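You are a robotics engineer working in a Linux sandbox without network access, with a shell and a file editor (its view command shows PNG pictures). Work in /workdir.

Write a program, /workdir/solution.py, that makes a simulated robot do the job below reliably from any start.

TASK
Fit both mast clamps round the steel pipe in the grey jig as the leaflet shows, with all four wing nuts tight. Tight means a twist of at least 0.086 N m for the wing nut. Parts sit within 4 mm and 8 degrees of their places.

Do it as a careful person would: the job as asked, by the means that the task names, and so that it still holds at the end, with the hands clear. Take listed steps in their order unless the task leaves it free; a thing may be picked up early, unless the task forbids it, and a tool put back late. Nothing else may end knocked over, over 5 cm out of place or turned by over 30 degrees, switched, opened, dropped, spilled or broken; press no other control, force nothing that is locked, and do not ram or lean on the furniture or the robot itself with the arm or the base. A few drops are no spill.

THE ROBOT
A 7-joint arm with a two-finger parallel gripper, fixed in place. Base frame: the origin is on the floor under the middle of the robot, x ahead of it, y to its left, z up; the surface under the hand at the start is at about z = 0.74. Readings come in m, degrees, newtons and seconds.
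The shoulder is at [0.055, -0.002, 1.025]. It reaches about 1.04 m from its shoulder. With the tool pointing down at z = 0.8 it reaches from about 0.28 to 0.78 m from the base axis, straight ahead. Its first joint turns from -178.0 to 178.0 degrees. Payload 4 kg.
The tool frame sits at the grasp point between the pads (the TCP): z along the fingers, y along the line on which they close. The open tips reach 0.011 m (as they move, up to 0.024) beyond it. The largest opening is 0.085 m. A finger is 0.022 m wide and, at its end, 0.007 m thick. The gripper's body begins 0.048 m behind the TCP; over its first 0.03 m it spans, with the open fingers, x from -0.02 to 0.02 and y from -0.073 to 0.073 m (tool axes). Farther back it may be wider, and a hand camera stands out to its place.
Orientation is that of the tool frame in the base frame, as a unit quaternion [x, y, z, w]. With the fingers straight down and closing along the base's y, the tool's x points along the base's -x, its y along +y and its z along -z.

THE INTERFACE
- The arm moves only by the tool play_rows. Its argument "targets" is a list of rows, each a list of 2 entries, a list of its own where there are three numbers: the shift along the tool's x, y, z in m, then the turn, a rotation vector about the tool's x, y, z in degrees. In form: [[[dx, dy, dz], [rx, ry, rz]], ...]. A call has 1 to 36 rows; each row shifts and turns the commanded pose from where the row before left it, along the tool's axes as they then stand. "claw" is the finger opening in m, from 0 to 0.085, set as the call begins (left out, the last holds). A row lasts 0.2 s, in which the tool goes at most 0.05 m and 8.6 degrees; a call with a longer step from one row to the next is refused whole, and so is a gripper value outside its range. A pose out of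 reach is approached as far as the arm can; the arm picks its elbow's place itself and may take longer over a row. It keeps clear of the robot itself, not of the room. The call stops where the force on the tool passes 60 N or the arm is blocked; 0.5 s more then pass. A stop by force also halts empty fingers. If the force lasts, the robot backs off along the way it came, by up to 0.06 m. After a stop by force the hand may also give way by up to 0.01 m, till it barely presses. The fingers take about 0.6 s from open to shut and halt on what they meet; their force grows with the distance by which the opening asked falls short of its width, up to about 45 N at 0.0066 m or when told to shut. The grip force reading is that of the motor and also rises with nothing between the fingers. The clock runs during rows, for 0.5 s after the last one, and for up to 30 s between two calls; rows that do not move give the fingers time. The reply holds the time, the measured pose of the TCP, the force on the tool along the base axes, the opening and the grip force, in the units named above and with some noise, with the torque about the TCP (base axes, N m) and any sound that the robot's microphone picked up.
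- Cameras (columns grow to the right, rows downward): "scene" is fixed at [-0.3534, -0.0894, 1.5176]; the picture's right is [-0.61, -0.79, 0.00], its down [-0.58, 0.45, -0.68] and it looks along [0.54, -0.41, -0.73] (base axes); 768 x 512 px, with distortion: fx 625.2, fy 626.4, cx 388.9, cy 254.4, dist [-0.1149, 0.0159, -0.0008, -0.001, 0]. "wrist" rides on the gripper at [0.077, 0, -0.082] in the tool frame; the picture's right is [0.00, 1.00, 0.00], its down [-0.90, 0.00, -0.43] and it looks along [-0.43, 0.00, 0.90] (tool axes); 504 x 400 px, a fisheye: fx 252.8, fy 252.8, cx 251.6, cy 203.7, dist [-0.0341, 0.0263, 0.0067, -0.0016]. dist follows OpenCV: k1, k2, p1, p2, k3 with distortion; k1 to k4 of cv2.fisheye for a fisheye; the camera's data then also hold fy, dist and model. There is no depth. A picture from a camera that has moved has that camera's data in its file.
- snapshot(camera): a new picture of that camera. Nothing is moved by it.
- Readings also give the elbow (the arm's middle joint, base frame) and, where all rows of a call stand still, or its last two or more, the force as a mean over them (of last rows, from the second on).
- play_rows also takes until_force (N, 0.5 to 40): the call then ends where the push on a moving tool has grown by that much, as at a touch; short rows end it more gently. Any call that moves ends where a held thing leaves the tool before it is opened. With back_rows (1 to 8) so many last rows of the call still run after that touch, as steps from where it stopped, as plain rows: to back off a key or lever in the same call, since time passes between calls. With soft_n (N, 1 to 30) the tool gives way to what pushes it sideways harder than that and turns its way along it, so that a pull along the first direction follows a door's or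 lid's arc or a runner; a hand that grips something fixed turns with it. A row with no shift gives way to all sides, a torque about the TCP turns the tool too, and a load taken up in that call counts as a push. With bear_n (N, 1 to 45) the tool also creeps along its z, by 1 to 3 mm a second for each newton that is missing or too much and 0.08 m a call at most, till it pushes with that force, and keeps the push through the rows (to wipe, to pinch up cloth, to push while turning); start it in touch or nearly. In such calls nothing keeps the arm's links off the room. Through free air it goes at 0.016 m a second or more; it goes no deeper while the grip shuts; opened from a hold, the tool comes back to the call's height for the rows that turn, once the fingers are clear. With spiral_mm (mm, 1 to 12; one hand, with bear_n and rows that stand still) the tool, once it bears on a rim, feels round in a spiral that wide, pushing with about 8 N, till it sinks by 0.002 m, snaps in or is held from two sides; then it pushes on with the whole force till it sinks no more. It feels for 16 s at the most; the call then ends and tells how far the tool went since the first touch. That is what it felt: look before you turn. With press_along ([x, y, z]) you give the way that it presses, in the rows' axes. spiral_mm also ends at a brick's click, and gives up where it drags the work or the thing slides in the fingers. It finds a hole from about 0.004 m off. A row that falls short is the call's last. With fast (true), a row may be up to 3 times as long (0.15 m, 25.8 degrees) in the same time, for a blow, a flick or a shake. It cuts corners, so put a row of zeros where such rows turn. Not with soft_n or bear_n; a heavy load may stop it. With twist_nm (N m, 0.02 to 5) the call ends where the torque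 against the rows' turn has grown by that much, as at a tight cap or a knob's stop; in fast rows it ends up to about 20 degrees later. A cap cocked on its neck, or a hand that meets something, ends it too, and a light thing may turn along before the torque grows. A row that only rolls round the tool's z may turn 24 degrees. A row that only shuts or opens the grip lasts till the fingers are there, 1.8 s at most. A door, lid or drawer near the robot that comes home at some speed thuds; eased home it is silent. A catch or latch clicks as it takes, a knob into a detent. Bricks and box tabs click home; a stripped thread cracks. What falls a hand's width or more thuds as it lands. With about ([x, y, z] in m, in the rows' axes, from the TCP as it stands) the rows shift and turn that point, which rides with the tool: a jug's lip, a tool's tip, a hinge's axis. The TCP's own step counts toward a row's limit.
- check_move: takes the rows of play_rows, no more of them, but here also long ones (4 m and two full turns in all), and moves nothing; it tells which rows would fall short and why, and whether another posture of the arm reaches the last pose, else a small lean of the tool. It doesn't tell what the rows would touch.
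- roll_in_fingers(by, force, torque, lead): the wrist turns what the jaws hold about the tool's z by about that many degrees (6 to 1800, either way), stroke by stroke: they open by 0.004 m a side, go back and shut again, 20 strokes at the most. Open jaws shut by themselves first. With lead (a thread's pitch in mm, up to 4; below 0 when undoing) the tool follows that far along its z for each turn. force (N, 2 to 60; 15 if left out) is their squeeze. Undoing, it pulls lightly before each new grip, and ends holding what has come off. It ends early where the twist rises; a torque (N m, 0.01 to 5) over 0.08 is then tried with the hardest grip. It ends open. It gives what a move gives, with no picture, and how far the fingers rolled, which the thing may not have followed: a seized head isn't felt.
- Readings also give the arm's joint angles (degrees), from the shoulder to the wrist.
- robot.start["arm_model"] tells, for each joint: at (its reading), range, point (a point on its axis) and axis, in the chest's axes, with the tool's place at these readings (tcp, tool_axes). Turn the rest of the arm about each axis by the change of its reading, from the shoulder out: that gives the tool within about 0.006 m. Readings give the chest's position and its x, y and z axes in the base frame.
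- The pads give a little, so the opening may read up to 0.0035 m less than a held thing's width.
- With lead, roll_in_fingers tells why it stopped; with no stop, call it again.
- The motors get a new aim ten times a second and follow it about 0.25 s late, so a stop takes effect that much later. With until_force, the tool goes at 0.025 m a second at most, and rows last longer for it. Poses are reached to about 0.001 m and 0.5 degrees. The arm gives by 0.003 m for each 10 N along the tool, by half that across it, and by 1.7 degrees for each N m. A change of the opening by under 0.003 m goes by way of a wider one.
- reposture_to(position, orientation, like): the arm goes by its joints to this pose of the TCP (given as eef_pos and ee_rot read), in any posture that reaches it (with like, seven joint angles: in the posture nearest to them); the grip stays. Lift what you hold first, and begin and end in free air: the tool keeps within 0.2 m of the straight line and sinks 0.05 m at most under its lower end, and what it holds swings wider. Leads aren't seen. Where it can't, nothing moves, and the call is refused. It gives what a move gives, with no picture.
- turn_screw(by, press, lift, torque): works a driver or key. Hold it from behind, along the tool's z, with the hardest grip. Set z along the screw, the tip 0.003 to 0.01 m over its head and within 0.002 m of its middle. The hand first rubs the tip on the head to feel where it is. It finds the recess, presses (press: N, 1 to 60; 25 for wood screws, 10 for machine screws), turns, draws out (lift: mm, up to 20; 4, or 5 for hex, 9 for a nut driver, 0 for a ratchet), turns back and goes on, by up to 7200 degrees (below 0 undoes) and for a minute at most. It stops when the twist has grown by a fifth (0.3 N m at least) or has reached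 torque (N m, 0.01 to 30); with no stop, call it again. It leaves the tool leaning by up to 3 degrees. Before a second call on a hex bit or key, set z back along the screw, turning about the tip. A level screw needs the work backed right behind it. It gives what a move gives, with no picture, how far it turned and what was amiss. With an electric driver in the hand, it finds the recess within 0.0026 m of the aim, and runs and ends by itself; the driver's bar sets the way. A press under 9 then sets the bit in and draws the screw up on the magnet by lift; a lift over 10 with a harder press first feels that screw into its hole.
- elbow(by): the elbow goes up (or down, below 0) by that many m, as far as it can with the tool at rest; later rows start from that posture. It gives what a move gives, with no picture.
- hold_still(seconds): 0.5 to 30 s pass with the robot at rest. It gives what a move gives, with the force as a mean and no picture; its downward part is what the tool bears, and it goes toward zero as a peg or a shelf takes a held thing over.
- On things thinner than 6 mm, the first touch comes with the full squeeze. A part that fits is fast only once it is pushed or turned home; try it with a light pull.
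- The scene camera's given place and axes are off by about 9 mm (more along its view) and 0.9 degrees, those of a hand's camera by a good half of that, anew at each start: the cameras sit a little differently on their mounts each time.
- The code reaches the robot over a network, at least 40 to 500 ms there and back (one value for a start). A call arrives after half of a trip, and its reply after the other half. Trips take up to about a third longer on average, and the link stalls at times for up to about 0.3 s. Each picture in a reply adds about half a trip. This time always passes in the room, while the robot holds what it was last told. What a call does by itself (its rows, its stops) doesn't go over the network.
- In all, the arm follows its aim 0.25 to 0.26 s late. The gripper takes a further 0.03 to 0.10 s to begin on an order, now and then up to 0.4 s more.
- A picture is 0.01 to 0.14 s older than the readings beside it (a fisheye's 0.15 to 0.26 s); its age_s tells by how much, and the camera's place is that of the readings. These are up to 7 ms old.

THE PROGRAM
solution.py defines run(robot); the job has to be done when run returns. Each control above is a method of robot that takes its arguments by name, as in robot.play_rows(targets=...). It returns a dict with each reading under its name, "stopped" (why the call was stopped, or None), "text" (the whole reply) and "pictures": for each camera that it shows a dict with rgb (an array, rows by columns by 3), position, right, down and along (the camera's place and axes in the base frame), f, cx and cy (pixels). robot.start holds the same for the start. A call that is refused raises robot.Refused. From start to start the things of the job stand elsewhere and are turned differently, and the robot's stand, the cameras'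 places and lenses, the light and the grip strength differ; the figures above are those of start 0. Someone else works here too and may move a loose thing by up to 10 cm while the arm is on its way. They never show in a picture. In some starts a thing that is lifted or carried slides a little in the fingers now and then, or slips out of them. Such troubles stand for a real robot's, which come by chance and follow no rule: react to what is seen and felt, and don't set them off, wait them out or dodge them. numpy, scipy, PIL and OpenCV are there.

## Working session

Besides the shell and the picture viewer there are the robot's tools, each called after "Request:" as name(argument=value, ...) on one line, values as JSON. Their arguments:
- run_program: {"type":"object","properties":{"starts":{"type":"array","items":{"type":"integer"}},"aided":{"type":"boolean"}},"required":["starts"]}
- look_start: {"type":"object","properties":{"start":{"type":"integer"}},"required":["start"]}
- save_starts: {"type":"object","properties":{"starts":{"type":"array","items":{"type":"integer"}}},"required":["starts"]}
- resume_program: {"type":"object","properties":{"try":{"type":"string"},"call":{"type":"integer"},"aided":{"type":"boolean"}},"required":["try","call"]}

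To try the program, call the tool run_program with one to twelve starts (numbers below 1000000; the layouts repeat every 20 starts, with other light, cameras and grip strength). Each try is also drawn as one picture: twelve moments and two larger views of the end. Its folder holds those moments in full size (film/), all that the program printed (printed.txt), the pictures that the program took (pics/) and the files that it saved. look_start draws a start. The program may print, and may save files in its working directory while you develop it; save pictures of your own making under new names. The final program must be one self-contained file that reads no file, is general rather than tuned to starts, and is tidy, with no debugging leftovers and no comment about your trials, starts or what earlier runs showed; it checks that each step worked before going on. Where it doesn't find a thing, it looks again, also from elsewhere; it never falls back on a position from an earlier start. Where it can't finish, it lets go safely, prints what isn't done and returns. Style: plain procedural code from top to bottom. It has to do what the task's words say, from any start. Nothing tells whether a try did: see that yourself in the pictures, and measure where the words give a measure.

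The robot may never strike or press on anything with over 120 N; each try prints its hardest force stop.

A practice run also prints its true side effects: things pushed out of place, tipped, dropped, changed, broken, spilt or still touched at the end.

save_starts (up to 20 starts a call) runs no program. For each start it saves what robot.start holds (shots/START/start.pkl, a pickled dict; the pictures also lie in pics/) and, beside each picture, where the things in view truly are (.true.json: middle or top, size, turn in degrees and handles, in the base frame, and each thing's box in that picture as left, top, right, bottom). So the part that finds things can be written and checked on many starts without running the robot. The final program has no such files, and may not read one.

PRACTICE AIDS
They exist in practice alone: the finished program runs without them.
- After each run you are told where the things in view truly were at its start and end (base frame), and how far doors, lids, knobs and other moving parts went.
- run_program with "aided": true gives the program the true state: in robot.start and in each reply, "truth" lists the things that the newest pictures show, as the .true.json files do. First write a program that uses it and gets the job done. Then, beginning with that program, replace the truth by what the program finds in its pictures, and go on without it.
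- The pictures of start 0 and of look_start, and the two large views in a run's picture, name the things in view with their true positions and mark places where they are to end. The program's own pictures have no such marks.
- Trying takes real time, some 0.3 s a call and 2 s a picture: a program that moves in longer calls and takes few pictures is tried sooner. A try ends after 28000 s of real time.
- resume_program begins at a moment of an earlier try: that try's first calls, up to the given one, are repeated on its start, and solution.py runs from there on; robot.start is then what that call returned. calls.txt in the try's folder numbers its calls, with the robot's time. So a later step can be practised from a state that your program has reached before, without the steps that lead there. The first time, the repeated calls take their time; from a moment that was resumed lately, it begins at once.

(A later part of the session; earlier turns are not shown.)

```bash
cd /workdir && ls && wc -l src/*.py solution.py && cat build.py && cat sh.sh
```

```text
build.py
cal0.npy
cal0.py
dbgv.py
dev.py
ds.py
ed.py
exp1.py
exp2.py
exp3.py
exp4.py
exp5.py
exp6.py
exp7.py
exp8.py
geo.py
geo2.py
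lay.py
lay2.py
lib0.py
mont.py
mounts.pkl
o1.txt
o2.txt
par.sh
pics
runs
sh.sh
shots
show.py
solution.py
src
src_021
start0
t1.py
t10.py
t11.py
t11b.py
t12.py
t13.py
t14.py
t15.py
t16.py
t17.py
t18.py
t19.py
t2.py
t20.py
t21.py
t22.py
t3.py
t4.py
t5.py
t6.py
t7.py
t8.py
t9.py
vis0.py
   257 src/a_motion.py
   196 src/b_shapes.py
   177 src/c_vision.py
    45 src/collect.py
   211 src/d_find.py
    32 src/dbg.py
   274 src/e_plan.py
   194 src/f_look.py
   141 src/g_hand.py
   340 src/h_job.py
  1825 solution.py
  3692 total
import glob,sys,re
src=''.join(open(f).read() for f in sorted(glob.glob('/workdir/src/[a-z]_*.py')))
stop=sys.argv[1] if len(sys.argv)>1 else '99'
open('/workdir/solution.py','w').write(src+open('/workdir/src/dbg.py').read()+'\nSTOP=%s\nTRIES=%s\n'%(stop,sys.argv[2] if len(sys.argv)>2 else 2))
compile(open('/workdir/solution.py').read(),'s','exec')
#!/bin/bash
# sh.sh start [grep-pattern] : show out.txt of the latest run of a start
cut -c1-${W:-170} $(ls -d /workdir/runs/*_start$1 | tail -1)/out.txt | grep -v travel | grep -E "${2:-.}"
```

```bash
cd /workdir && cat src/a_motion.py src/b_shapes.py
```

```text
"""Fits two mast clamps round a steel pipe in a jig: U-bolts, pipe, saddles, wing nuts."""
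from itertools import product
from types import SimpleNamespace

import cv2
import numpy as np
from scipy import ndimage
from scipy.spatial import KDTree
from scipy.spatial.transform import Rotation

UP = np.array([0.0, 0.0, 1.0])
STILL = [[0.0, 0.0, 0.0], [0.0, 0.0, 0.0]]

# What the program knows: the robot, its last reply, its commanded pose and the things found.
S = SimpleNamespace()


class Setback(Exception):
    """A step did not work out; it may be tried again."""


# ---------------------------------------------------------------- geometry

def unit(v):
    return v / (np.linalg.norm(v, axis=-1, keepdims=True) + 1e-12)


def heading(degrees):
    return np.array([np.cos(np.radians(degrees)), np.sin(np.radians(degrees)), 0.0])


def bearing(v):
    return np.degrees(np.arctan2(v[1], v[0]))


def wrap(degrees, period=360):
    return (degrees + period / 2) % period - period / 2


def spin(vector):
    """The rotation matrix of a rotation vector in degrees."""
    return Rotation.from_rotvec(np.radians(vector)).as_matrix()


def turn_between(R0, R1):
    """The rotation vector in degrees, in the axes of R0, that leads to R1."""
    return np.degrees(Rotation.from_matrix(R0.T @ R1).as_rotvec())


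def pointing_down(yaw, lean=0.0, toward=0.0):
    """Tool axes with x heading to yaw, the back of the hand then leaning toward a heading."""
    R = np.column_stack([heading(yaw), heading(yaw - 90), -UP])
    return spin(lean * heading(toward + 90)) @ R


# ---------------------------------------------------------------- the arm

def learn_arm(start):
    S.arm, S.chest = start["arm_model"], np.array(start["chest position"])
    point = np.array(S.arm["point"])
    S.shoulder = S.chest + [point[0][0], point[0][1], point[1][2]]
    S.upper_arm = np.linalg.norm(point[3] - point[1])
    S.forearm = np.linalg.norm(point[5] - point[3])
    S.hand_length = np.linalg.norm(S.arm["tcp"] - point[5])


def azimuth(p):
    return bearing(p - S.shoulder)


def radius(p):
    return np.linalg.norm((p - S.shoulder)[:2])


def forward(joints):
    """The pose of the tool at these joint angles."""
    p, R = np.array(S.arm["tcp"]), np.array(S.arm["tool_axes"]).T
    for point, axis, angle in list(zip(S.arm["point"], S.arm["axis"], joints - np.array(S.arm["at"])))[::-1]:
        turn = spin(angle * np.array(axis))
        p, R = point + turn @ (p - point), turn @ R
    return S.chest + p, R


def posture(p, R):
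    """The joint angles that reach a pose with the elbow up. The last three are the wrist's swing, bend and twist."""
    wrist = p - S.hand_length * R[:, 2] - S.shoulder
    stretch, out = np.linalg.norm(wrist), heading(bearing(wrist))
    rise = np.arcsin(wrist[2] / stretch)
    upper, lower = (np.arccos(min(1, max(-1, (stretch ** 2 + a ** 2 - b ** 2) / (2 * stretch * a))))
                    for a, b in ((S.upper_arm, S.forearm), (S.forearm, S.upper_arm)))
    x, y, z = (np.cos(rise - lower) * out + np.sin(rise - lower) * UP) @ R
    inward = (np.sin(rise - lower) * out - np.cos(rise - lower) * UP) @ R[:, 2]
    sideways = out[1] * R[0, 2] - out[0] * R[1, 2]
    sign = -1 if inward < -0.4 * np.hypot(x, y) else 1
    return np.degrees([np.arctan2(out[1], out[0]), np.pi / 2 - rise - upper, 0, upper + lower,
                       np.arctan2(sign * sideways, sign * inward), sign * np.arccos(z), np.arctan2(sign * y, sign * x)])


def twist_at(p, R):
    return posture(p, R)[6]


def reachable(p, R):
    *_, elbow, _, bend, twist = posture(p, R)
    return 15 < elbow < 141 and -75 < bend < 112 and abs(twist) < (168 if bend > 20 else 135) and radius(p) > 0.28


def well_bent(joints):
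    """Whether the wrist is so far from straight that a move from or to here cannot flip it over."""
    return joints[5] > 18 and abs(joints[4]) < 80


def with_twist(p, R, twist):
    """The tool axes R rolled so that the last joint reads this twist."""
    return R @ spin((twist_at(p, R) - twist) * UP)


def drawn_in(p, R):
    """The place p, moved along the arm's radius if that is needed to reach it."""
    out = heading(azimuth(p))
    for shift in sorted(np.arange(-0.3, 0.3, 0.005), key=abs):
        if reachable(p + shift * out, with_twist(p + shift * out, R, 0)):
            return p + shift * out
    return p


def measured():
    return np.array(S.reply["eef_pos"]), Rotation.from_quat(S.reply["ee_rot"]).as_matrix()


def joints_now():
    return np.array(S.reply["joint angles"])


def follow(poses, **options):
    """Leads the tool through these poses. Returns why it was stopped, or None."""
    for first in range(0, len(poses), 36):
        rows = []
        for p, R in poses[first:first + 36]:
            rows.append([(S.R.T @ (p - S.p)).tolist(), turn_between(S.R, R).tolist()])
            S.p, S.R = p, R
        S.reply = S.robot.play_rows(targets=rows, **options)
        note("rows", len(rows), options)
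        p, R = measured()
        astray = np.linalg.norm(p - S.p) > 0.012 or np.linalg.norm(turn_between(R, S.R)) > 4
        stopped = S.reply["stopped"] or ("fell short" if astray or "out of reach" in S.reply["text"] else None)
        if stopped:
            S.p, S.R = p, R
            return stopped
    return None


def must(stopped):
    if stopped:
        raise Setback("a move was stopped: " + stopped)


def eased(count):
    """Fractions of a way, in about count even steps with a gentler first and last one."""
    steps = np.ones(max(1, int(np.ceil(count))))
    if len(steps) > 1:
        steps = np.r_[0.4, steps, 0.4]
    return np.cumsum(steps) / steps.sum()


def line(p0, R0, p1, R1, step=0.04):
    turn = turn_between(R0, R1)
    count = max(np.linalg.norm(p1 - p0) / step, np.linalg.norm(turn) / 8)
    return [(p0 + t * (p1 - p0), R0 @ spin(t * turn)) for t in eased(count)]


def unrolled(p, z):
    """Tool axes along z with x pointing away from the robot."""
    x = unit(np.cross(z, heading(azimuth(p) + 90)))
    return np.column_stack([x, np.cross(z, x), z])


def arc(p0, R0, p1, R1):
    """Poses round the robot from one pose to another that keep the last joint in its range."""
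    def winding(p, R):
        twist = twist_at(p, R)
        return twist + wrap(-turn_between(unrolled(p, R[:, 2]), R)[2] - twist)

    roll0, roll1 = winding(p0, R0), winding(p1, R1)
    if R0 is S.R:
        joints = joints_now()
        roll0 += 360 * round((joints[6] + joints[4] * np.cos(np.radians(joints[5])) - roll0) / 360)
    swing = wrap(azimuth(p1) - azimuth(p0))

    def pose(t):
        p = S.shoulder + (radius(p0) + t * (radius(p1) - radius(p0))) * heading(azimuth(p0) + t * swing)
        p[2] = p0[2] + t * (p1[2] - p0[2])
        z = spin(t * swing * UP) @ unit((1 - t) * R0[:, 2] + t * spin(-swing * UP) @ R1[:, 2])
        return p, unrolled(p, z) @ spin(-(roll0 + t * (roll1 - roll0)) * UP)

    fine = [pose(t) for t in np.linspace(0, 1, 21)]
    cost = np.cumsum([0] + [max(np.linalg.norm(b[0] - a[0]) / 0.042, np.linalg.norm(turn_between(a[1], b[1])) / 7.6) + 1e-9
                            for a, b in zip(fine, fine[1:])])
    return [pose(np.interp(t * cost[-1], cost, np.linspace(0, 1, 21))) for t in eased(cost[-1])]


def move(p, R=None, step=0.04, **options):
    """Goes in a straight line."""
    return follow(line(S.p, S.R, p, S.R if R is None else R, step), **options)


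def rest(rows=2, **options):
    return follow([(S.p, S.R)] * rows, **options)


def settle(p, R, within=0.0008):
    """Goes to a pose close by and takes out what the readings show to be missing."""
    must(follow(line(S.p, S.R, p, R) + [(p, R)]))
    for gain in (0.7, 0.5, 0.4):
        at, axes = measured()
        if np.linalg.norm((p - at) * [1, 1, 0.7]) < within and np.linalg.norm(turn_between(axes, R)) < 0.7:
            return
        pose = (S.p + gain * (p - at), S.R @ spin(gain * turn_between(axes, R)))
        must(follow(line(S.p, S.R, *pose) + [pose]))


def roll(degrees, feed=0.0, about=np.zeros(3), before=0, step=22.5, **options):
    """Rolls the tool round its z, through the point about, feeding it along z."""
    count = max(1, int(np.ceil(abs(degrees) / step)))
    poses = []
    for t in np.arange(1, count + 1) / count:
        R = S.R @ spin(t * degrees * UP)
        poses.append((S.p + S.R @ (about + t * feed * UP) - R @ about, R))
    return follow([(S.p, S.R)] * before + poses, **options)


def mean_force():
    """The force on the tool at rest."""
    must(rest(3))
    text = S.reply["text"]
    if "mean force: [" not in text:
        return np.array(S.reply["ft_force"])
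    return np.array(text.split("mean force: [")[1].split("]")[0].split(","), float)


def raise_elbow():
    """Undoes the drift of the elbow, with the tool at rest."""
    if abs(joints_now()[2]) > 20 and joints_now()[1] > 12:
        S.reply = S.robot.elbow(by=0.3)
        note("elbow")


def reposture(joints):
    """Goes to a posture by the joints, in pieces that keep the tool near a straight line."""
    pieces = int(np.abs(joints - joints_now()).max() / 55) + 1
    for like in np.linspace(joints_now(), joints, pieces + 1)[1:]:
        p, R = forward(like)
        S.reply = S.robot.reposture_to(position=p.tolist(), orientation=Rotation.from_matrix(R).as_quat().tolist(),
                                       like=like.tolist())
        S.p, S.R = measured()
        note("reposture", like.round())
        must(S.reply["stopped"])


# ---------------------------------------------------------------- shapes
# A thing has a kind, a place p and axes R. Its shape is a table of edge samples for finding it
# in pictures: point, tangent, the normals of the two faces that meet there, and a rod's radius.

X, Y = np.array([1.0, 0.0, 0.0]), np.array([0.0, 1.0, 0.0])
PLATE_TOP, POST_TOP, POST_X = 0.011, 0.066, 0.052
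LEG_Y, ROD, BOLT_LENGTH, BOLT_TIPS = 0.0285, 0.0039, 0.0763, 0.0877
PIPE_RADIUS, PIPE_AXIS = 0.024, 0.044
SADDLE_HEIGHT, SADDLE_TOP, HOLE = 0.024, 0.079, 0.0045
HUB_TOP = 0.0095
TRAY_FLOOR, TRAY_RIM, RAIL_TOP = 0.004, 0.013, 0.014
TRAY_HALF = {"tray": (0.1055, 0.1), "pipe tray": (0.1078, 0.102)}
LEAFLET_FOOT, LEAFLET_RIDGE = np.array([0, -0.093, 0.0]), np.array([0, 0.05, 0.265])


def samples(points, tangents, face_a, face_b, rod=0.0):
    points = np.asarray(points, float)
    columns = [np.broadcast_to(np.asarray(v, float), points.shape) for v in (points, unit(tangents), face_a, face_b)]
    return np.hstack(columns + [np.full((len(points), 1), rod)])


def edge(a, b, face_a, face_b, spacing, rod=0.0):
    a, b = np.array(a, float), np.array(b, float)
    count = max(1, round(np.linalg.norm(b - a) / spacing))
    return samples(a + ((np.arange(count) + 0.5) / count)[:, None] * (b - a), b - a, face_a, face_b, rod)


def circle(centre, size, count, u=X, v=Y, hole=False):
    """The rim of a disc whose face looks along u x v, or that of a hole."""
    angle = 2 * np.pi * (np.arange(count)[:, None] + 0.5) / count
    out, face = np.cos(angle) * u + np.sin(angle) * v, np.cross(u, v)
    return samples(centre + size * out, np.cross(face, out), face, -face if hole else out)


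def rod_sides(a, b, size, spacing):
    return np.vstack([edge(a, b, 0, 0, spacing, side * size) for side in (1, -1)])


def rectangle(centre, half_x, half_y, spacing, face=UP, cut=0.0):
    """The rim of a block's upper or lower face, without the last bit at the corners."""
    sides = ((X, half_x, Y, half_y), (-X, half_x, Y, half_y), (Y, half_y, X, half_x), (-Y, half_y, X, half_x))
    return np.vstack([edge(centre + out * far - along * (half - cut), centre + out * far + along * (half - cut),
                           face, out, spacing) for out, far, along, half in sides])


def jig_edges():
    """Origin on the table under its middle, x along the pipe."""
    return np.vstack([rectangle(PLATE_TOP * UP, 0.11, 0.055, 0.006, cut=0.002),
                      rectangle(0 * UP, 0.11, 0.055, 0.012, -UP, cut=0.002)])


def tray_edges(half_x, half_y):
    """Origin on the table under its middle. Its outline is the rim on the far sides and the foot on the near ones."""
    rim = rectangle(0.011 * UP, half_x + 0.0005, half_y + 0.0005, 0.006, cut=0.012)
    foot = rectangle(0.003 * UP, half_x - 0.001, half_y - 0.001, 0.006, cut=0.012)
    rim[:, 6:9] = rim[:, 9:12] = 0.3 * UP - rim[:, 9:12]
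    foot[:, 6:9] = foot[:, 9:12] = foot[:, 9:12] - 0.3 * UP
    return np.vstack([rim, foot])


def leaflet_edges():
    """Origin on the table under its middle, y away from the robot."""
    corners = LEAFLET_FOOT + np.array([[-0.21], [0.21]]) * X
    rise = LEAFLET_RIDGE - LEAFLET_FOOT
    return np.vstack([edge(*corners, UP, -Y, 0.01)] + [edge(c, c + 0.8 * rise, UP, -Y, 0.01) for c in corners])


def bolt_line(count):
    """Points on the centre line of a U-bolt's bend, with their tangents."""
    angle = np.pi * (np.arange(count)[:, None] + 0.5) / count
    out = np.cos(angle) * Y - np.sin(angle) * UP
    return (LEG_Y + ROD - BOLT_LENGTH) * UP + LEG_Y * out, np.cross(X, out)


def bolt_edges():
    """Origin between its tips, y across the legs, z out of the tips."""
    parts = [samples(*bolt_line(22), 0, 0, side * ROD) for side in (1, -1)]
    for tip in (LEG_Y * Y, -LEG_Y * Y):
        parts += [rod_sides(tip, tip + (LEG_Y + ROD - BOLT_LENGTH) * UP, ROD, 0.004), circle(tip, 0.0036, 12)]
    return np.vstack(parts)


def pipe_ends():
    return np.vstack([circle(0.09 * X, PIPE_RADIUS, 36, Y, UP), circle(-0.09 * X, PIPE_RADIUS, 36, UP, Y)])


def pipe_edges():
    """Origin in its middle, x along it."""
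    return np.vstack([rod_sides(-0.09 * X, 0.09 * X, PIPE_RADIUS, 0.006), pipe_ends()])


def saddle_edges():
    """Origin in the middle of its top, x along it."""
    parts = []
    wall = np.array([[-41, -2], [-41, -16], [-31, -24], [-20, -24], [-12, -15], [0, -12],
                     [12, -15], [20, -24], [31, -24], [41, -16], [41, -2]]) / 1000
    for side in (1, -1):
        parts += [edge([-0.04, side * 0.014, -0.0005], [0.04, side * 0.014, -0.0005], UP, side * Y, 0.003),
                  edge([side * 0.041, -0.012, 0], [side * 0.041, 0.012, 0], UP, -UP, 0.002),
                  circle(side * LEG_Y * X, HOLE, 16, hole=True)]
        corners = np.insert(wall, 1, side * 0.014, axis=1)
        parts += [edge(a, b, side * Y - 0.2 * UP, side * Y - 0.2 * UP, 0.004) for a, b in zip(corners, corners[1:])]
    return np.vstack(parts)


def nut_edges():
    """Origin in the middle of its foot, x along the wings."""
    foot = circle(0 * UP, 0.008, 20, Y, X)
    foot[:, 11] = 0.15
    parts = [circle(HUB_TOP * UP, 0.004, 20, hole=True), circle(HUB_TOP * UP, 0.0064, 20), foot]
    lobe = np.array([[7.5, 10.5], [11, 16.5], [14, 18.7], [17, 17.8], [19, 14], [15.5, 6.5], [8.5, 3]]) / 1000
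    for end, side in product((1, -1), repeat=2):
        corners = np.insert(lobe * [end, 1], 1, side * 0.0015, axis=1)
        for a, b in zip(corners, corners[1:]):
            parts.append(edge(a, b, unit(np.cross(b - a, end * Y)), side * Y, 0.0022))
        parts.append(edge([end * 0.0188, 0, 0.015], [end * 0.0188, side * 0.0012, 0.015], UP, end * X, 0.001))
    return np.vstack(parts)


EDGES = {"jig": jig_edges(), "bolt": bolt_edges(), "pipe": pipe_edges(), "saddle": saddle_edges(), "nut": nut_edges(),
         "leaflet": leaflet_edges(),
         **{kind: tray_edges(*half) for kind, half in TRAY_HALF.items()}}


def block(low, high, spacing):
    """Points on the faces of a block."""
    axes = [np.linspace(a, b, int(np.ceil(abs(b - a) / spacing)) + 1) for a, b in zip(low, high)]
    points = np.array(list(product(*axes)))
    return points[((points == low) | (points == high)).any(1)]


def tube(middles, tangents, size, count):
    """Points round a centre line that lies in the plane of y and z."""
    angle = 2 * np.pi * np.arange(count)[:, None, None] / count
    return (middles + size * (np.cos(angle) * X + np.sin(angle) * np.cross(X, tangents))).reshape(-1, 3)


def solids():
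    """For each kind of thing, points on its surface."""
    posts = [block((x * POST_X - 0.0083, y * 0.026, PLATE_TOP), (x * POST_X + 0.0083, y * 0.0415, POST_TOP), 0.004)
             for x, y in product((1, -1), repeat=2)]
    legs = [y * LEG_Y * Y - depth * UP for y in (1, -1) for depth in np.linspace(0, 0.044, 13)]
    saddle = block((-0.041, -0.014, -SADDLE_HEIGHT), (0.041, 0.014, 0), 0.004)
    arch = np.interp(abs(saddle[:, 0]), [0, 0.012, 0.02, 0.031, 0.041], [-0.012, -0.015, -0.025, -0.025, -0.016])
    wings = block((-0.019, -0.0015, 0.003), (0.019, 0.0015, 0.019), 0.003)
    wings = wings[(abs(wings[:, 0]) > 0.006 + 0.6 * (wings[:, 2] - 0.01)) & (abs(wings[:, 0]) < 0.008 + wings[:, 2])]
    hub = [circle(z * UP, size, 16)[:, :3] for z, size in ((0, 0.008), (0.005, 0.0072), (HUB_TOP, 0.0064))]
    slope = np.linspace(LEAFLET_FOOT, LEAFLET_RIDGE, 30) + np.linspace(-0.21, 0.21, 43)[:, None, None] * X
    shapes = {"jig": [block((-0.11, -0.055, 0), (0.11, 0.055, PLATE_TOP), 0.006)] + posts,
              "bolt": [tube(*bolt_line(24), ROD, 8), tube(np.array(legs), UP, ROD, 8)],
              "pipe": [circle(x * X, PIPE_RADIUS, 30, Y, UP)[:, :3] for x in np.linspace(-0.09, 0.09, 37)],
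              "saddle": [saddle[saddle[:, 2] >= arch]], "nut": [wings] + hub, "leaflet": [slope.reshape(-1, 3)]}
    for kind, (x, y) in TRAY_HALF.items():
        shapes[kind] = [rectangle(z * UP, x - inset, y - inset, 0.003)[:, :3]
                        for z, inset in product((0.007, TRAY_RIM), (0, 0.003))]
        shapes[kind].append(block((-x, -y, TRAY_FLOOR), (x, y, TRAY_FLOOR), 0.008))
    shapes["pipe tray"] += [block((-0.095, y - 0.002, RAIL_TOP), (0.095, y + 0.002, RAIL_TOP), 0.004) for y in (0.0225, 0.0655)]
    return {kind: np.vstack(parts) for kind, parts in shapes.items()}


SOLID = solids()


def thing(kind, p, R):
    return SimpleNamespace(kind=kind, p=np.array(p, float), R=R, score=0.0, place=None, rank=0, snags=[])


def copy_of(item):
    return thing(item.kind, item.p, item.R)


def body(item):
    return item.p + SOLID[item.kind] @ item.R.T


def finger_tip(opening):
    """How far the finger tips reach beyond the TCP."""
    return 0.011 + np.sqrt(0.05715 ** 2 - (opening / 2 - 0.0052) ** 2) - 0.0433


def hand_boxes(opening):
    """The hand as boxes in the tool's axes, each as its lowest and highest corner. The fingers come first."""
    tip, y = finger_tip(opening), opening / 2
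    finger = np.array([[[-0.011, y, tip - 0.016], [0.011, y + 0.0075, tip]],
                       [[-0.011, y, tip - 0.030], [0.011, y + 0.016, tip - 0.016]],
                       [[-0.014, y, tip - 0.040], [0.014, y + 0.025, tip - 0.030]],
                       [[-0.020, y - 0.004, tip - 0.062], [0.020, y + 0.033, tip - 0.040]],
                       [[-0.020, 0.005, -0.100], [0.020, max(0.066, y + 0.032), tip - 0.062]]])
    other = np.sort(finger * [1, -1, 1], axis=1)
    body = [[[-0.038, -0.043, -0.160], [0.038, 0.043, -0.064]],
            [[0.030, -0.020, -0.112], [0.098, 0.020, -0.066]],
            [[-0.065, -0.048, -0.200], [0.085, 0.048, -0.105]],
            [[-0.050, -0.050, -0.360], [0.050, 0.050, -0.200]]]
    return np.concatenate([np.stack([finger, other], axis=1).reshape(-1, 2, 3), body])
```

```bash
cd /workdir && cat src/c_vision.py src/d_find.py
```

```text
# ---------------------------------------------------------------- pictures

def make_view(picture, reply):
    """A wrist picture with its colour measures and the pose of the tool that took it."""
    view = SimpleNamespace(lens=picture, opening=reply["opening"], tcp=np.array(reply["eef_pos"]),
                           tool=Rotation.from_quat(reply["ee_rot"]).as_matrix())
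    u, _, v = np.linalg.svd(np.column_stack([picture["right"], picture["down"], picture["along"]]))
    view.axes = u @ v
    red, green, blue = np.log(picture["rgb"].astype(np.float32) + 10).transpose(2, 0, 1)
    view.colour = np.dstack([(red + green + blue) / 3, red - green, green - blue])
    return with_slopes(view)


def with_slopes(view):
    view.slopes = {}
    for blur in (1.0, 2.0):
        smooth = cv2.GaussianBlur(view.colour * CHANNEL_WEIGHT, (0, 0), blur) * blur / 8
        dx, dy = cv2.Sobel(smooth, -1, 1, 0), cv2.Sobel(smooth, -1, 0, 1)
        view.slopes[blur] = np.dstack([(dx * dx).sum(2), (dx * dy).sum(2), (dy * dy).sum(2)])
    return view


CHANNEL_WEIGHT = np.array([0.7, 1.0, 1.4], np.float32)


def mask_hand(view):
    """Marks the pixels that show the room: inside the lens's circle and not covered by the hand."""
    height, width = view.colour.shape[:2]
    hidden = np.zeros((height, width), np.uint8)
    grid = np.array(list(product(np.linspace(0, 1, 4), repeat=3)))
    for low, high in hand_boxes(view.opening)[:11]:
        corners = project(view, view.tcp + (low + grid * (high - low)) @ view.tool.T)
        cv2.fillConvexPoly(hidden, cv2.convexHull(np.round(corners).astype(np.int32)), 1)
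    margin = 3 if S.calibrated else 31
    view.free = 1 - cv2.dilate(hidden, np.ones((margin, margin), np.uint8))
    rows, columns = np.mgrid[:height, :width]
    view.free[np.hypot(columns - view.lens["cx"], rows - view.lens["cy"]) > 1.12 * view.lens["f"]] = 0
    view.free[:2], view.free[-2:], view.free[:, :2], view.free[:, -2:] = 0, 0, 0, 0
    return view


def covered(view, items):
    """The pixels that these things cover."""
    mask = np.zeros(view.free.shape, np.uint8)
    for item in items:
        points = body(item)
        size = {"leaflet": 0.009, "jig": 0.006}.get(item.kind, 0.004)
        sizes = np.ceil(size * view.lens["f"] / np.linalg.norm(points - eye(view), axis=1))
        for pixel, size in zip(np.round(project(view, points)).astype(int).tolist(), sizes.astype(int).tolist()):
            cv2.circle(mask, pixel, size, 1, -1)
    return mask


def without(view, items):
    """The view with these things masked."""
    return SimpleNamespace(**{**vars(view), "free": view.free * (1 - covered(view, items))})


def look():
    """Takes a wrist picture with the arm at rest."""
    must(rest(1))
    shot = S.robot.snapshot(camera="wrist")
    keep(shot)
    view = mask_hand(make_view(shot["pictures"]["wrist"], S.reply))
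    return without(view, [carried(S.held)]) if S.held else view


def eye(view):
    return view.tcp + view.axes @ S.mount[:3]


def project(view, points):
    x, y, z = np.moveaxis((points - eye(view)) @ (view.axes @ Rotation.from_rotvec(S.mount[3:]).as_matrix()), -1, 0)
    off_axis = np.hypot(x, y) + 1e-12
    angle = np.minimum(np.arctan2(off_axis, z), 1.4)
    scale = angle * np.polyval([*view.lens["dist"][::-1], 1], angle ** 2) / off_axis
    return np.stack([view.lens["cx"] + view.lens["f"] * scale * x, view.lens["cy"] + view.lens["fy"] * scale * y], -1)


def pick_pixels(image, pixels, mode=cv2.INTER_LINEAR):
    grid = pixels.astype(np.float32).reshape(-1, pixels.shape[-2], 2)
    return cv2.remap(image, grid, None, mode).reshape(pixels.shape[:-1] + image.shape[2:])


def outline(view, item, edges):
    """The edge points of a thing that show in a view (in its own axes), their pixels and normals there."""
    to_eye = (eye(view) - item.p) @ item.R - edges[:, :3]
    sideways, rod = np.cross(edges[:, 3:6], to_eye), edges[:, 12:]
    sine = np.clip(rod / (np.linalg.norm(sideways, axis=1, keepdims=True) + 1e-9), -1, 1)
    sideways, to_eye = unit(sideways), unit(to_eye)
    points = edges[:, :3] + rod * (np.sqrt(1 - sine ** 2) * sideways + sine * np.cross(sideways, edges[:, 3:6]))
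    shows = np.maximum((edges[:, 6:9] * to_eye).sum(1), (edges[:, 9:12] * to_eye).sum(1)) >= 0
    shows &= np.abs((edges[:, 3:6] * to_eye).sum(1)) < 0.93
    points, tangents = points[shows], edges[shows, 3:6]
    pixels = project(view, item.p + points @ item.R.T)
    along = unit(project(view, item.p + (points + 1e-4 * tangents) @ item.R.T) - pixels)
    return points, pixels, along[:, ::-1] * [1, -1]


def edge_match(view, pixels, normals, blur):
    """For each pixel: how well an edge with this normal is there (0 to 1), and whether it can be seen."""
    xx, xy, yy = np.moveaxis(pick_pixels(view.slopes[blur], pixels), -1, 0)
    nx, ny = normals.T
    across = np.maximum(xx * nx * nx + 2 * xy * nx * ny + yy * ny * ny, 0)
    seen = pick_pixels(view.free, pixels, cv2.INTER_NEAREST)
    return seen * np.tanh(np.sqrt(across) / 0.07) * (across / (xx + yy + 1e-9)) ** 2, seen


def agreement(views, item, shifts=np.zeros((1, 3)), blur=1.0, edges=None):
    """How well a thing's edges show in the views (0 to 1), for each of several shifts of it."""
    total, count = np.zeros(len(shifts)), np.zeros(len(shifts))
    for view in views:
        points, _, normals = outline(view, item, EDGES[item.kind] if edges is None else edges)
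        match, seen = edge_match(view, project(view, item.p + points @ item.R.T + shifts[:, None]), normals, blur)
        total += match.sum(1)
        count += np.maximum(seen.sum(1), 0.5 * len(points) / len(views))
    return total / count


def edge_offsets(view, pixels, normals, reach):
    """How far along each normal the nearest strong edge lies, in pixels, and how much to trust it."""
    steps = np.arange(-reach - 2, reach + 2.1, 0.5)
    profile = pick_pixels(view.colour, pixels[:, None] + steps[:, None] * normals[:, None], cv2.INTER_CUBIC)
    slope = np.linalg.norm(ndimage.gaussian_filter1d(profile * CHANNEL_WEIGHT, 1.2, axis=1, order=1), axis=2) * 2
    peak = (slope >= np.roll(slope, 1, 1)) & (slope >= np.roll(slope, -1, 1)) & (np.abs(steps) <= reach)
    merit = peak * np.tanh(slope / 0.12) * np.exp(-(steps / reach) ** 2)
    row, best = np.arange(len(pixels)), np.clip(merit.argmax(1), 1, len(steps) - 2)
    before, at, after = slope[row, best - 1], slope[row, best], slope[row, best + 1]
    offset = steps[best] + 0.25 * np.clip((after - before) / (2 * at - before - after + 1e-9), -1, 1)
    found = pixels + offset[:, None] * normals
    return offset, (merit[row, best] > 0) * edge_match(view, found, normals, 1.0)[0]


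def fit_edges(views, item, freedom, reaches=(4, 3, 2, 1.5, 1.5), edges=None, mount=None):
    """Moves a thing so that its edges lie on those in the views. Each row of freedom is a way it may
    move, as large as is likely: a shift in m and a turn in degrees. With mount, the camera may move too."""
    edges = EDGES[item.kind] if edges is None else edges
    p, R, mount0, ways = item.p, item.R, S.mount, len(freedom)

    def apply(x):
        change = x[:ways] @ freedom
        item.p, item.R = p + change[:3], spin(change[3:]) @ R
        if mount is not None:
            S.mount = mount0 + x[ways:] * mount

    x = np.zeros(ways + (0 if mount is None else 6))
    for reach in reaches:
        pairs = []
        for view in views:
            points, pixels, normals = outline(view, item, edges)
            offset, trust = edge_offsets(view, pixels, normals, reach)
            pairs.append((view, points, normals, pixels + offset[:, None] * normals, trust))
        trust = np.concatenate([pair[4] for pair in pairs])

        def misses(x):
            apply(x)
            return np.concatenate([((project(view, item.p + points @ item.R.T) - found) * normals).sum(1)
                                   for view, points, normals, found, _ in pairs])

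        miss = misses(x)
        slope = np.column_stack([(misses(x + 0.01 * way) - miss) / 0.01 for way in np.eye(len(x))])
        step = np.zeros(len(x))
        for _ in range(5):
            weight = trust / (1 + ((miss + slope @ step) / (0.35 * reach)) ** 2)
            step = -np.linalg.solve(slope.T * weight @ slope + np.eye(len(x)), slope.T * weight @ miss + x)
        x = x + step
        apply(x)
    item.score = agreement(views, item, edges=edges)[0]
    return item


def loose(across=0.01, up=0.0, yaw=5.0, tilt=0.0):
    """The freedom of a thing that lies somewhere."""
    sizes = np.array([across, across, up, tilt, tilt, yaw])
    return np.diag(sizes)[sizes > 0]


# ---------------------------------------------------------------- finding things

# For each kind: its colour, the map's cell size, the turn after which it looks the same, the least score to believe.
LOOKS = {"jig": ("grey", 0.005, 180, 0.4), "leaflet": ("grey", 0.008, 360, 0.3),
         "tray": ("red", 0.005, 180, 0.3), "pipe tray": ("red", 0.005, 180, 0.3),
         "pipe": ("grey", 0.004, 180, 0.3), "bolt": ("brass", 0.002, 360, 0.35),
         "saddle": ("brass", 0.003, 180, 0.35), "nut": ("brass", 0.002, 180, 0.2)}
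# The ways a part can lie, the usual one first.
RESTS = {"bolt": [spin(90 * Y)], "saddle": [np.eye(3), spin(90 * X), spin(180 * X)], "nut": [np.eye(3)]}


def learn_wood(views):
    colours = np.vstack([view.colour[view.free > 0] for view in views])
    S.wood = np.median(colours[(colours[:, 2] > 0.15) & (colours[:, 1] > 0) & (colours[:, 1] < 0.45)], axis=0)


def stuff(view, name):
    """How much each pixel looks like brass, red, grey, cloth or bare wood (0 to 1)."""
    _, red, yellow = np.moveaxis(cv2.GaussianBlur(view.colour, (0, 0), 0.8) - S.wood, -1, 0)
    cloth = (red < -0.5) | (yellow < -0.6)
    measure = {"brass": (yellow + 0.33 * np.maximum(red, 0) - 0.05) / 0.15 - 9 * cloth, "red": (red - 0.2) / 0.15,
               "grey": -(red + yellow + 0.2) / 0.15 - 99 * cloth, "cloth": 1.0 * cloth,
               "wood": (0.2 - np.hypot(red, yellow)) / 0.05}[name]
    return np.clip(measure, 0, 1).astype(np.float32)


def table_grid(centre, half, cell, z):
    steps = np.arange(-half, half + cell / 2, cell)
    x, y = np.meshgrid(centre[0] + steps, centre[1] + steps)
    return np.dstack([x, y, np.full_like(x, z)])


def mosaic(views, images, grid):
    """The images merged into one map from above; also where anything of it was seen."""
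    total, weights = 0, 1e-9
    for view, image in zip(views, images):
        pixels, ray = project(view, grid), eye(view) - grid
        weight = pick_pixels(view.free, pixels, cv2.INTER_NEAREST) * (ray[..., 2] / (ray ** 2).sum(-1)) ** 4
        total, weights = total + weight * pick_pixels(image, pixels), weights + weight
    return (total / weights).astype(np.float32), weights > 1e-3


def leaflet_pattern(yaw, cell):
    """A pattern that answers to the leaflet's foot: pale behind it, but not before it or beside it."""
    x, y, _ = np.moveaxis((table_grid((0, 0), 0.3, cell, 0) @ spin(yaw * UP)) - LEAFLET_FOOT, -1, 0)
    x, behind = abs(x), (y > 0) & (y < 0.05)
    parts = ((x < 0.21) & behind, 1), ((x < 0.21) & (y < 0) & (y > -0.03), -1), ((x > 0.22) & (x < 0.27) & behind, -1)
    return sum(sign * part / part.sum() for part, sign in parts).astype(np.float32)


def footprint(points, cell):
    """A pattern that answers to a patch of this shape with nothing like it round about."""
    ring = 3
    half = int(np.abs(points[:, :2]).max() / cell) + ring + 2
    inside = np.zeros((2 * half + 1, 2 * half + 1), np.uint8)
    inside[tuple(np.round(points[:, 1::-1] / cell).astype(int).T + half)] = 1
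    inside = cv2.morphologyEx(inside, cv2.MORPH_CLOSE, np.ones((3, 3), np.uint8))
    around = cv2.dilate(inside, np.ones((2 * ring + 1, 2 * ring + 1), np.uint8)) - inside
    return (inside / inside.sum() - around / around.sum()).astype(np.float32)


def ground(points):
    """The height of what the trays and the jig's plate offer to stand on under these points."""
    height = np.full(len(points), S.table)
    for item in S.things:
        x, y, _ = np.abs((points - item.p) @ item.R).T
        if item.kind in TRAY_HALF:
            height[(x < TRAY_HALF[item.kind][0]) & (y < TRAY_HALF[item.kind][1])] = S.table + TRAY_FLOOR
        if item.kind == "jig":
            height[(x < 0.11) & (y < 0.055)] = S.table + PLATE_TOP
    return height


def guesses(views, images, kind, lie, centre, half, count):
    """The likeliest poses of a thing that lies this way, judged by its colour alone."""
    _, cell, period, _ = LOOKS[kind]
    points = SOLID[kind] @ lie.T
    height = max(0, -points[:, 2].min())
    seen_at = {"bolt": 0.016, "pipe": 0.026, "saddle": 0.018, "nut": 0.011}.get(kind, 0.008)
    grid = table_grid(centre, half, cell, S.table + seen_at)
    plan, _ = mosaic(views, images, grid)
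    yaws = np.arange(0, period, 6 if cell > 0.003 else 12)
    if kind == "leaflet":
        yaws = S.middle - 90 + np.arange(-48, 49, 4)
    patterns = [leaflet_pattern(yaw, cell) if kind == "leaflet" else footprint(points @ spin(yaw * UP).T, cell) for yaw in yaws]
    scores = np.array([cv2.filter2D(plan, -1, pattern, borderType=cv2.BORDER_CONSTANT) for pattern in patterns])
    best = scores.max(0) * (np.linalg.norm((grid - S.shoulder)[..., :2], axis=2) < 1.05)
    peaks = np.argwhere((best == ndimage.maximum_filter(best, 11)) & (best > 0.12))
    found = []
    for row, column in sorted(peaks, key=lambda at: -best[tuple(at)])[:count]:
        p = grid[row, column].copy()
        p[2] = ground(p[None])[0] + height if kind in COUNTS else S.table
        found.append(thing(kind, p, spin(yaws[scores[:, row, column].argmax()] * UP) @ lie))
    return found


def sharpen(views, item):
    """From a rough pose of a thing to the one where its edges match best."""
    across, yaws, heights, freedom = {
        "leaflet": (np.arange(-0.04, 0.041, 0.005)[:, None] * X, (-3, 0, 3), [0], loose(0.02, 0, 4)),
        "nut": (None, range(-90, 90, 15), (0, 0.003), loose(0.004, 0.002, 10, 2)),
        "saddle": (None, (-6, 0, 6), (0, 0.005), loose(0.005, 0.005, 8, 8)),
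        "bolt": (None, (-6, 0, 6), (0, 0.005, 0.01), loose(0.005, 0.004, 8, 2)),
        "pipe": (None, (0,), (0, 0.003), loose(0.008, 0.003, 6, 1))}.get(item.kind, (None, (0,), [0], loose(0.01, 0, 5)))
    steps = np.arange(-0.006, 0.0061, 0.002)
    if across is None:
        shifts = np.array(list(product(steps, steps, heights)))
    else:
        shifts = np.vstack([(across + 3 * step * Y) @ item.R.T for step in steps])
    trials = []
    for yaw in yaws:
        trial = thing(item.kind, item.p, spin(yaw * UP) @ item.R)
        scores = agreement(views, trial, shifts, 2.0)
        trial.p, trial.score = trial.p + shifts[scores.argmax()], scores.max()
        trials.append(trial)
    reaches = (3, 2, 1.5, 1.5) if item.kind in ("nut", "bolt") else (8, 6, 4, 3, 2, 1.5)
    trials = [fit_edges(views, trial, freedom, reaches) for trial in sorted(trials, key=lambda t: -t.score)[:2]]
    best = max(trials, key=lambda t: t.score)
    if item.kind == "pipe":
        shifts = np.arange(-0.04, 0.0401, 0.001)[:, None] * best.R[:, 0]
        best.p = best.p + shifts[agreement(views, best, shifts, edges=pipe_ends()).argmax()]
        fit_edges(views, best, loose(0.002, 0.002, 2, 1), (2, 1.5, 1.5))
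    return best


def fill(views, images, item):
    """How much of a thing's body shows its colour in the views."""
    pixels = [project(view, body(item)) for view in views]
    seen = np.array([pick_pixels(view.free, at, cv2.INTER_NEAREST) for view, at in zip(views, pixels)])
    return (seen * np.array([pick_pixels(image, at) for image, at in zip(images, pixels)])).sum() / (seen.sum() + 20)


def best_views(views, p, count=3):
    """The views that show a place from nearest by."""
    def merit(view):
        around = p + 0.015 * np.array([X, -X, Y, -Y])
        return pick_pixels(view.free, project(view, around), cv2.INTER_NEAREST).mean() / np.linalg.norm(eye(view) - p)
    ranked = sorted(views, key=merit, reverse=True)[:count]
    return [view for view in ranked if merit(view) >= 0.6 * merit(ranked[0])]


def find(views, kind, count=1, centre=None, half=None, besides=(), lies=1, hints=()):
    """Up to count things of a kind that the views show round a place, other than those besides."""
    colour, _, _, least = LOOKS[kind]
    if centre is None:
        centre, half = S.shoulder + 0.5 * heading(S.middle), 0.75
    for view in views:
        view.image = stuff(view, colour) * (1 - covered(view, besides))
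    rough = [(hint, 1.0) for hint in hints]
    for index, lie in enumerate(RESTS.get(kind, [np.eye(3)])[:lies]):
        rough += [(guess, 0.88 if index else 1.0)
                  for guess in guesses(views, [view.image for view in views], kind, lie, centre, half, 2 * count + 2)]
    trials = []
    for guess, likelihood in rough:
        near = best_views(views, guess.p, 4 if kind == "leaflet" else 3)
        item = sharpen(near, guess)
        item.merit = likelihood * item.score * np.sqrt(fill(near, [view.image for view in near], item))
        trials.append(item)
    found = []
    for item in sorted(trials, key=lambda t: -t.merit):
        apart = {"nut": 0.012, "bolt": 0.03, "saddle": 0.025}.get(kind, 0.1)
        if item.merit > least and all(np.linalg.norm(middle(item) - middle(other)) > apart for other in found):
            found.append(item)
    S.trials = trials
    return found[:count]


def middle(item):
    return body(item).mean(0)


def find_trays(views, bolts):
    """Both trays; the one that the U-bolts lie in has its y pointing from their tips to their bends."""
    trays = find(views, "tray", 2)
    for index, tray in enumerate(trays):
        inside = [bolt for bolt in bolts if np.linalg.norm(middle(bolt) - tray.p) < 0.12]
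        trials = [thing("pipe tray" if inside else "tray", tray.p, spin(yaw * UP) @ tray.R) for yaw in (0, 90, 180, 270)]
        if inside:
            trials = [max(trials, key=lambda t: -t.R[:, 1] @ inside[0].R[:, 2])]
        near = [in_red(view) for view in best_views(views, tray.p, 6)]
        trials = [fit_edges(near, trial, loose(0.005, 0, 2), (8, 6, 4, 3, 2, 1.5)) for trial in trials[:2]]
        trays[index] = max(trials, key=lambda t: t.score)
    return trays


def map_table(views):
    """Notes where the table is bare, with the distance to its edge or to cloth, and the space that cloth may fill."""
    centre = S.shoulder + 0.5 * heading(S.middle)
    grid = table_grid(centre, 0.75, 0.01, S.table)
    wood, seen = mosaic(views, [np.maximum.reduce([stuff(view, name) for name in ("wood", "red", "brass")]) for view in views], grid)
    clear = ndimage.distance_transform_edt(seen & (wood > 0.5)) * 0.01
    S.bare = np.dstack([grid, clear])[clear > 0.04]
    images = [cv2.morphologyEx(stuff(view, "cloth"), cv2.MORPH_CLOSE, np.ones((15, 15), np.uint8)) for view in views]
    layers = []
    filled = np.ones(grid.shape[:2], bool)
    for z in np.arange(0.005, 0.13, 0.01):
        pixels = [project(view, grid + z * UP) for view in views]
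        shown = np.array([pick_pixels(view.free, at, cv2.INTER_NEAREST) for view, at in zip(views, pixels)]) > 0
        cloth = np.array([pick_pixels(image, at) for image, at in zip(images, pixels)]) > 0.5
        filled = ndimage.binary_dilation(filled) & (cloth | ~shown).all(0) & shown.any(0)
        layers.append(grid[filled] + z * UP)
    S.cloth = np.insert(np.vstack(layers), 3, 0, axis=1)


def in_red(view):
    """The view with nothing in it but the outlines of what is red."""
    plain = SimpleNamespace(**vars(view))
    plain.colour = np.repeat(np.clip(view.colour[..., 1:2] - S.wood[1], 0.1, 0.45), 3, axis=2)
    return with_slopes(plain)
```

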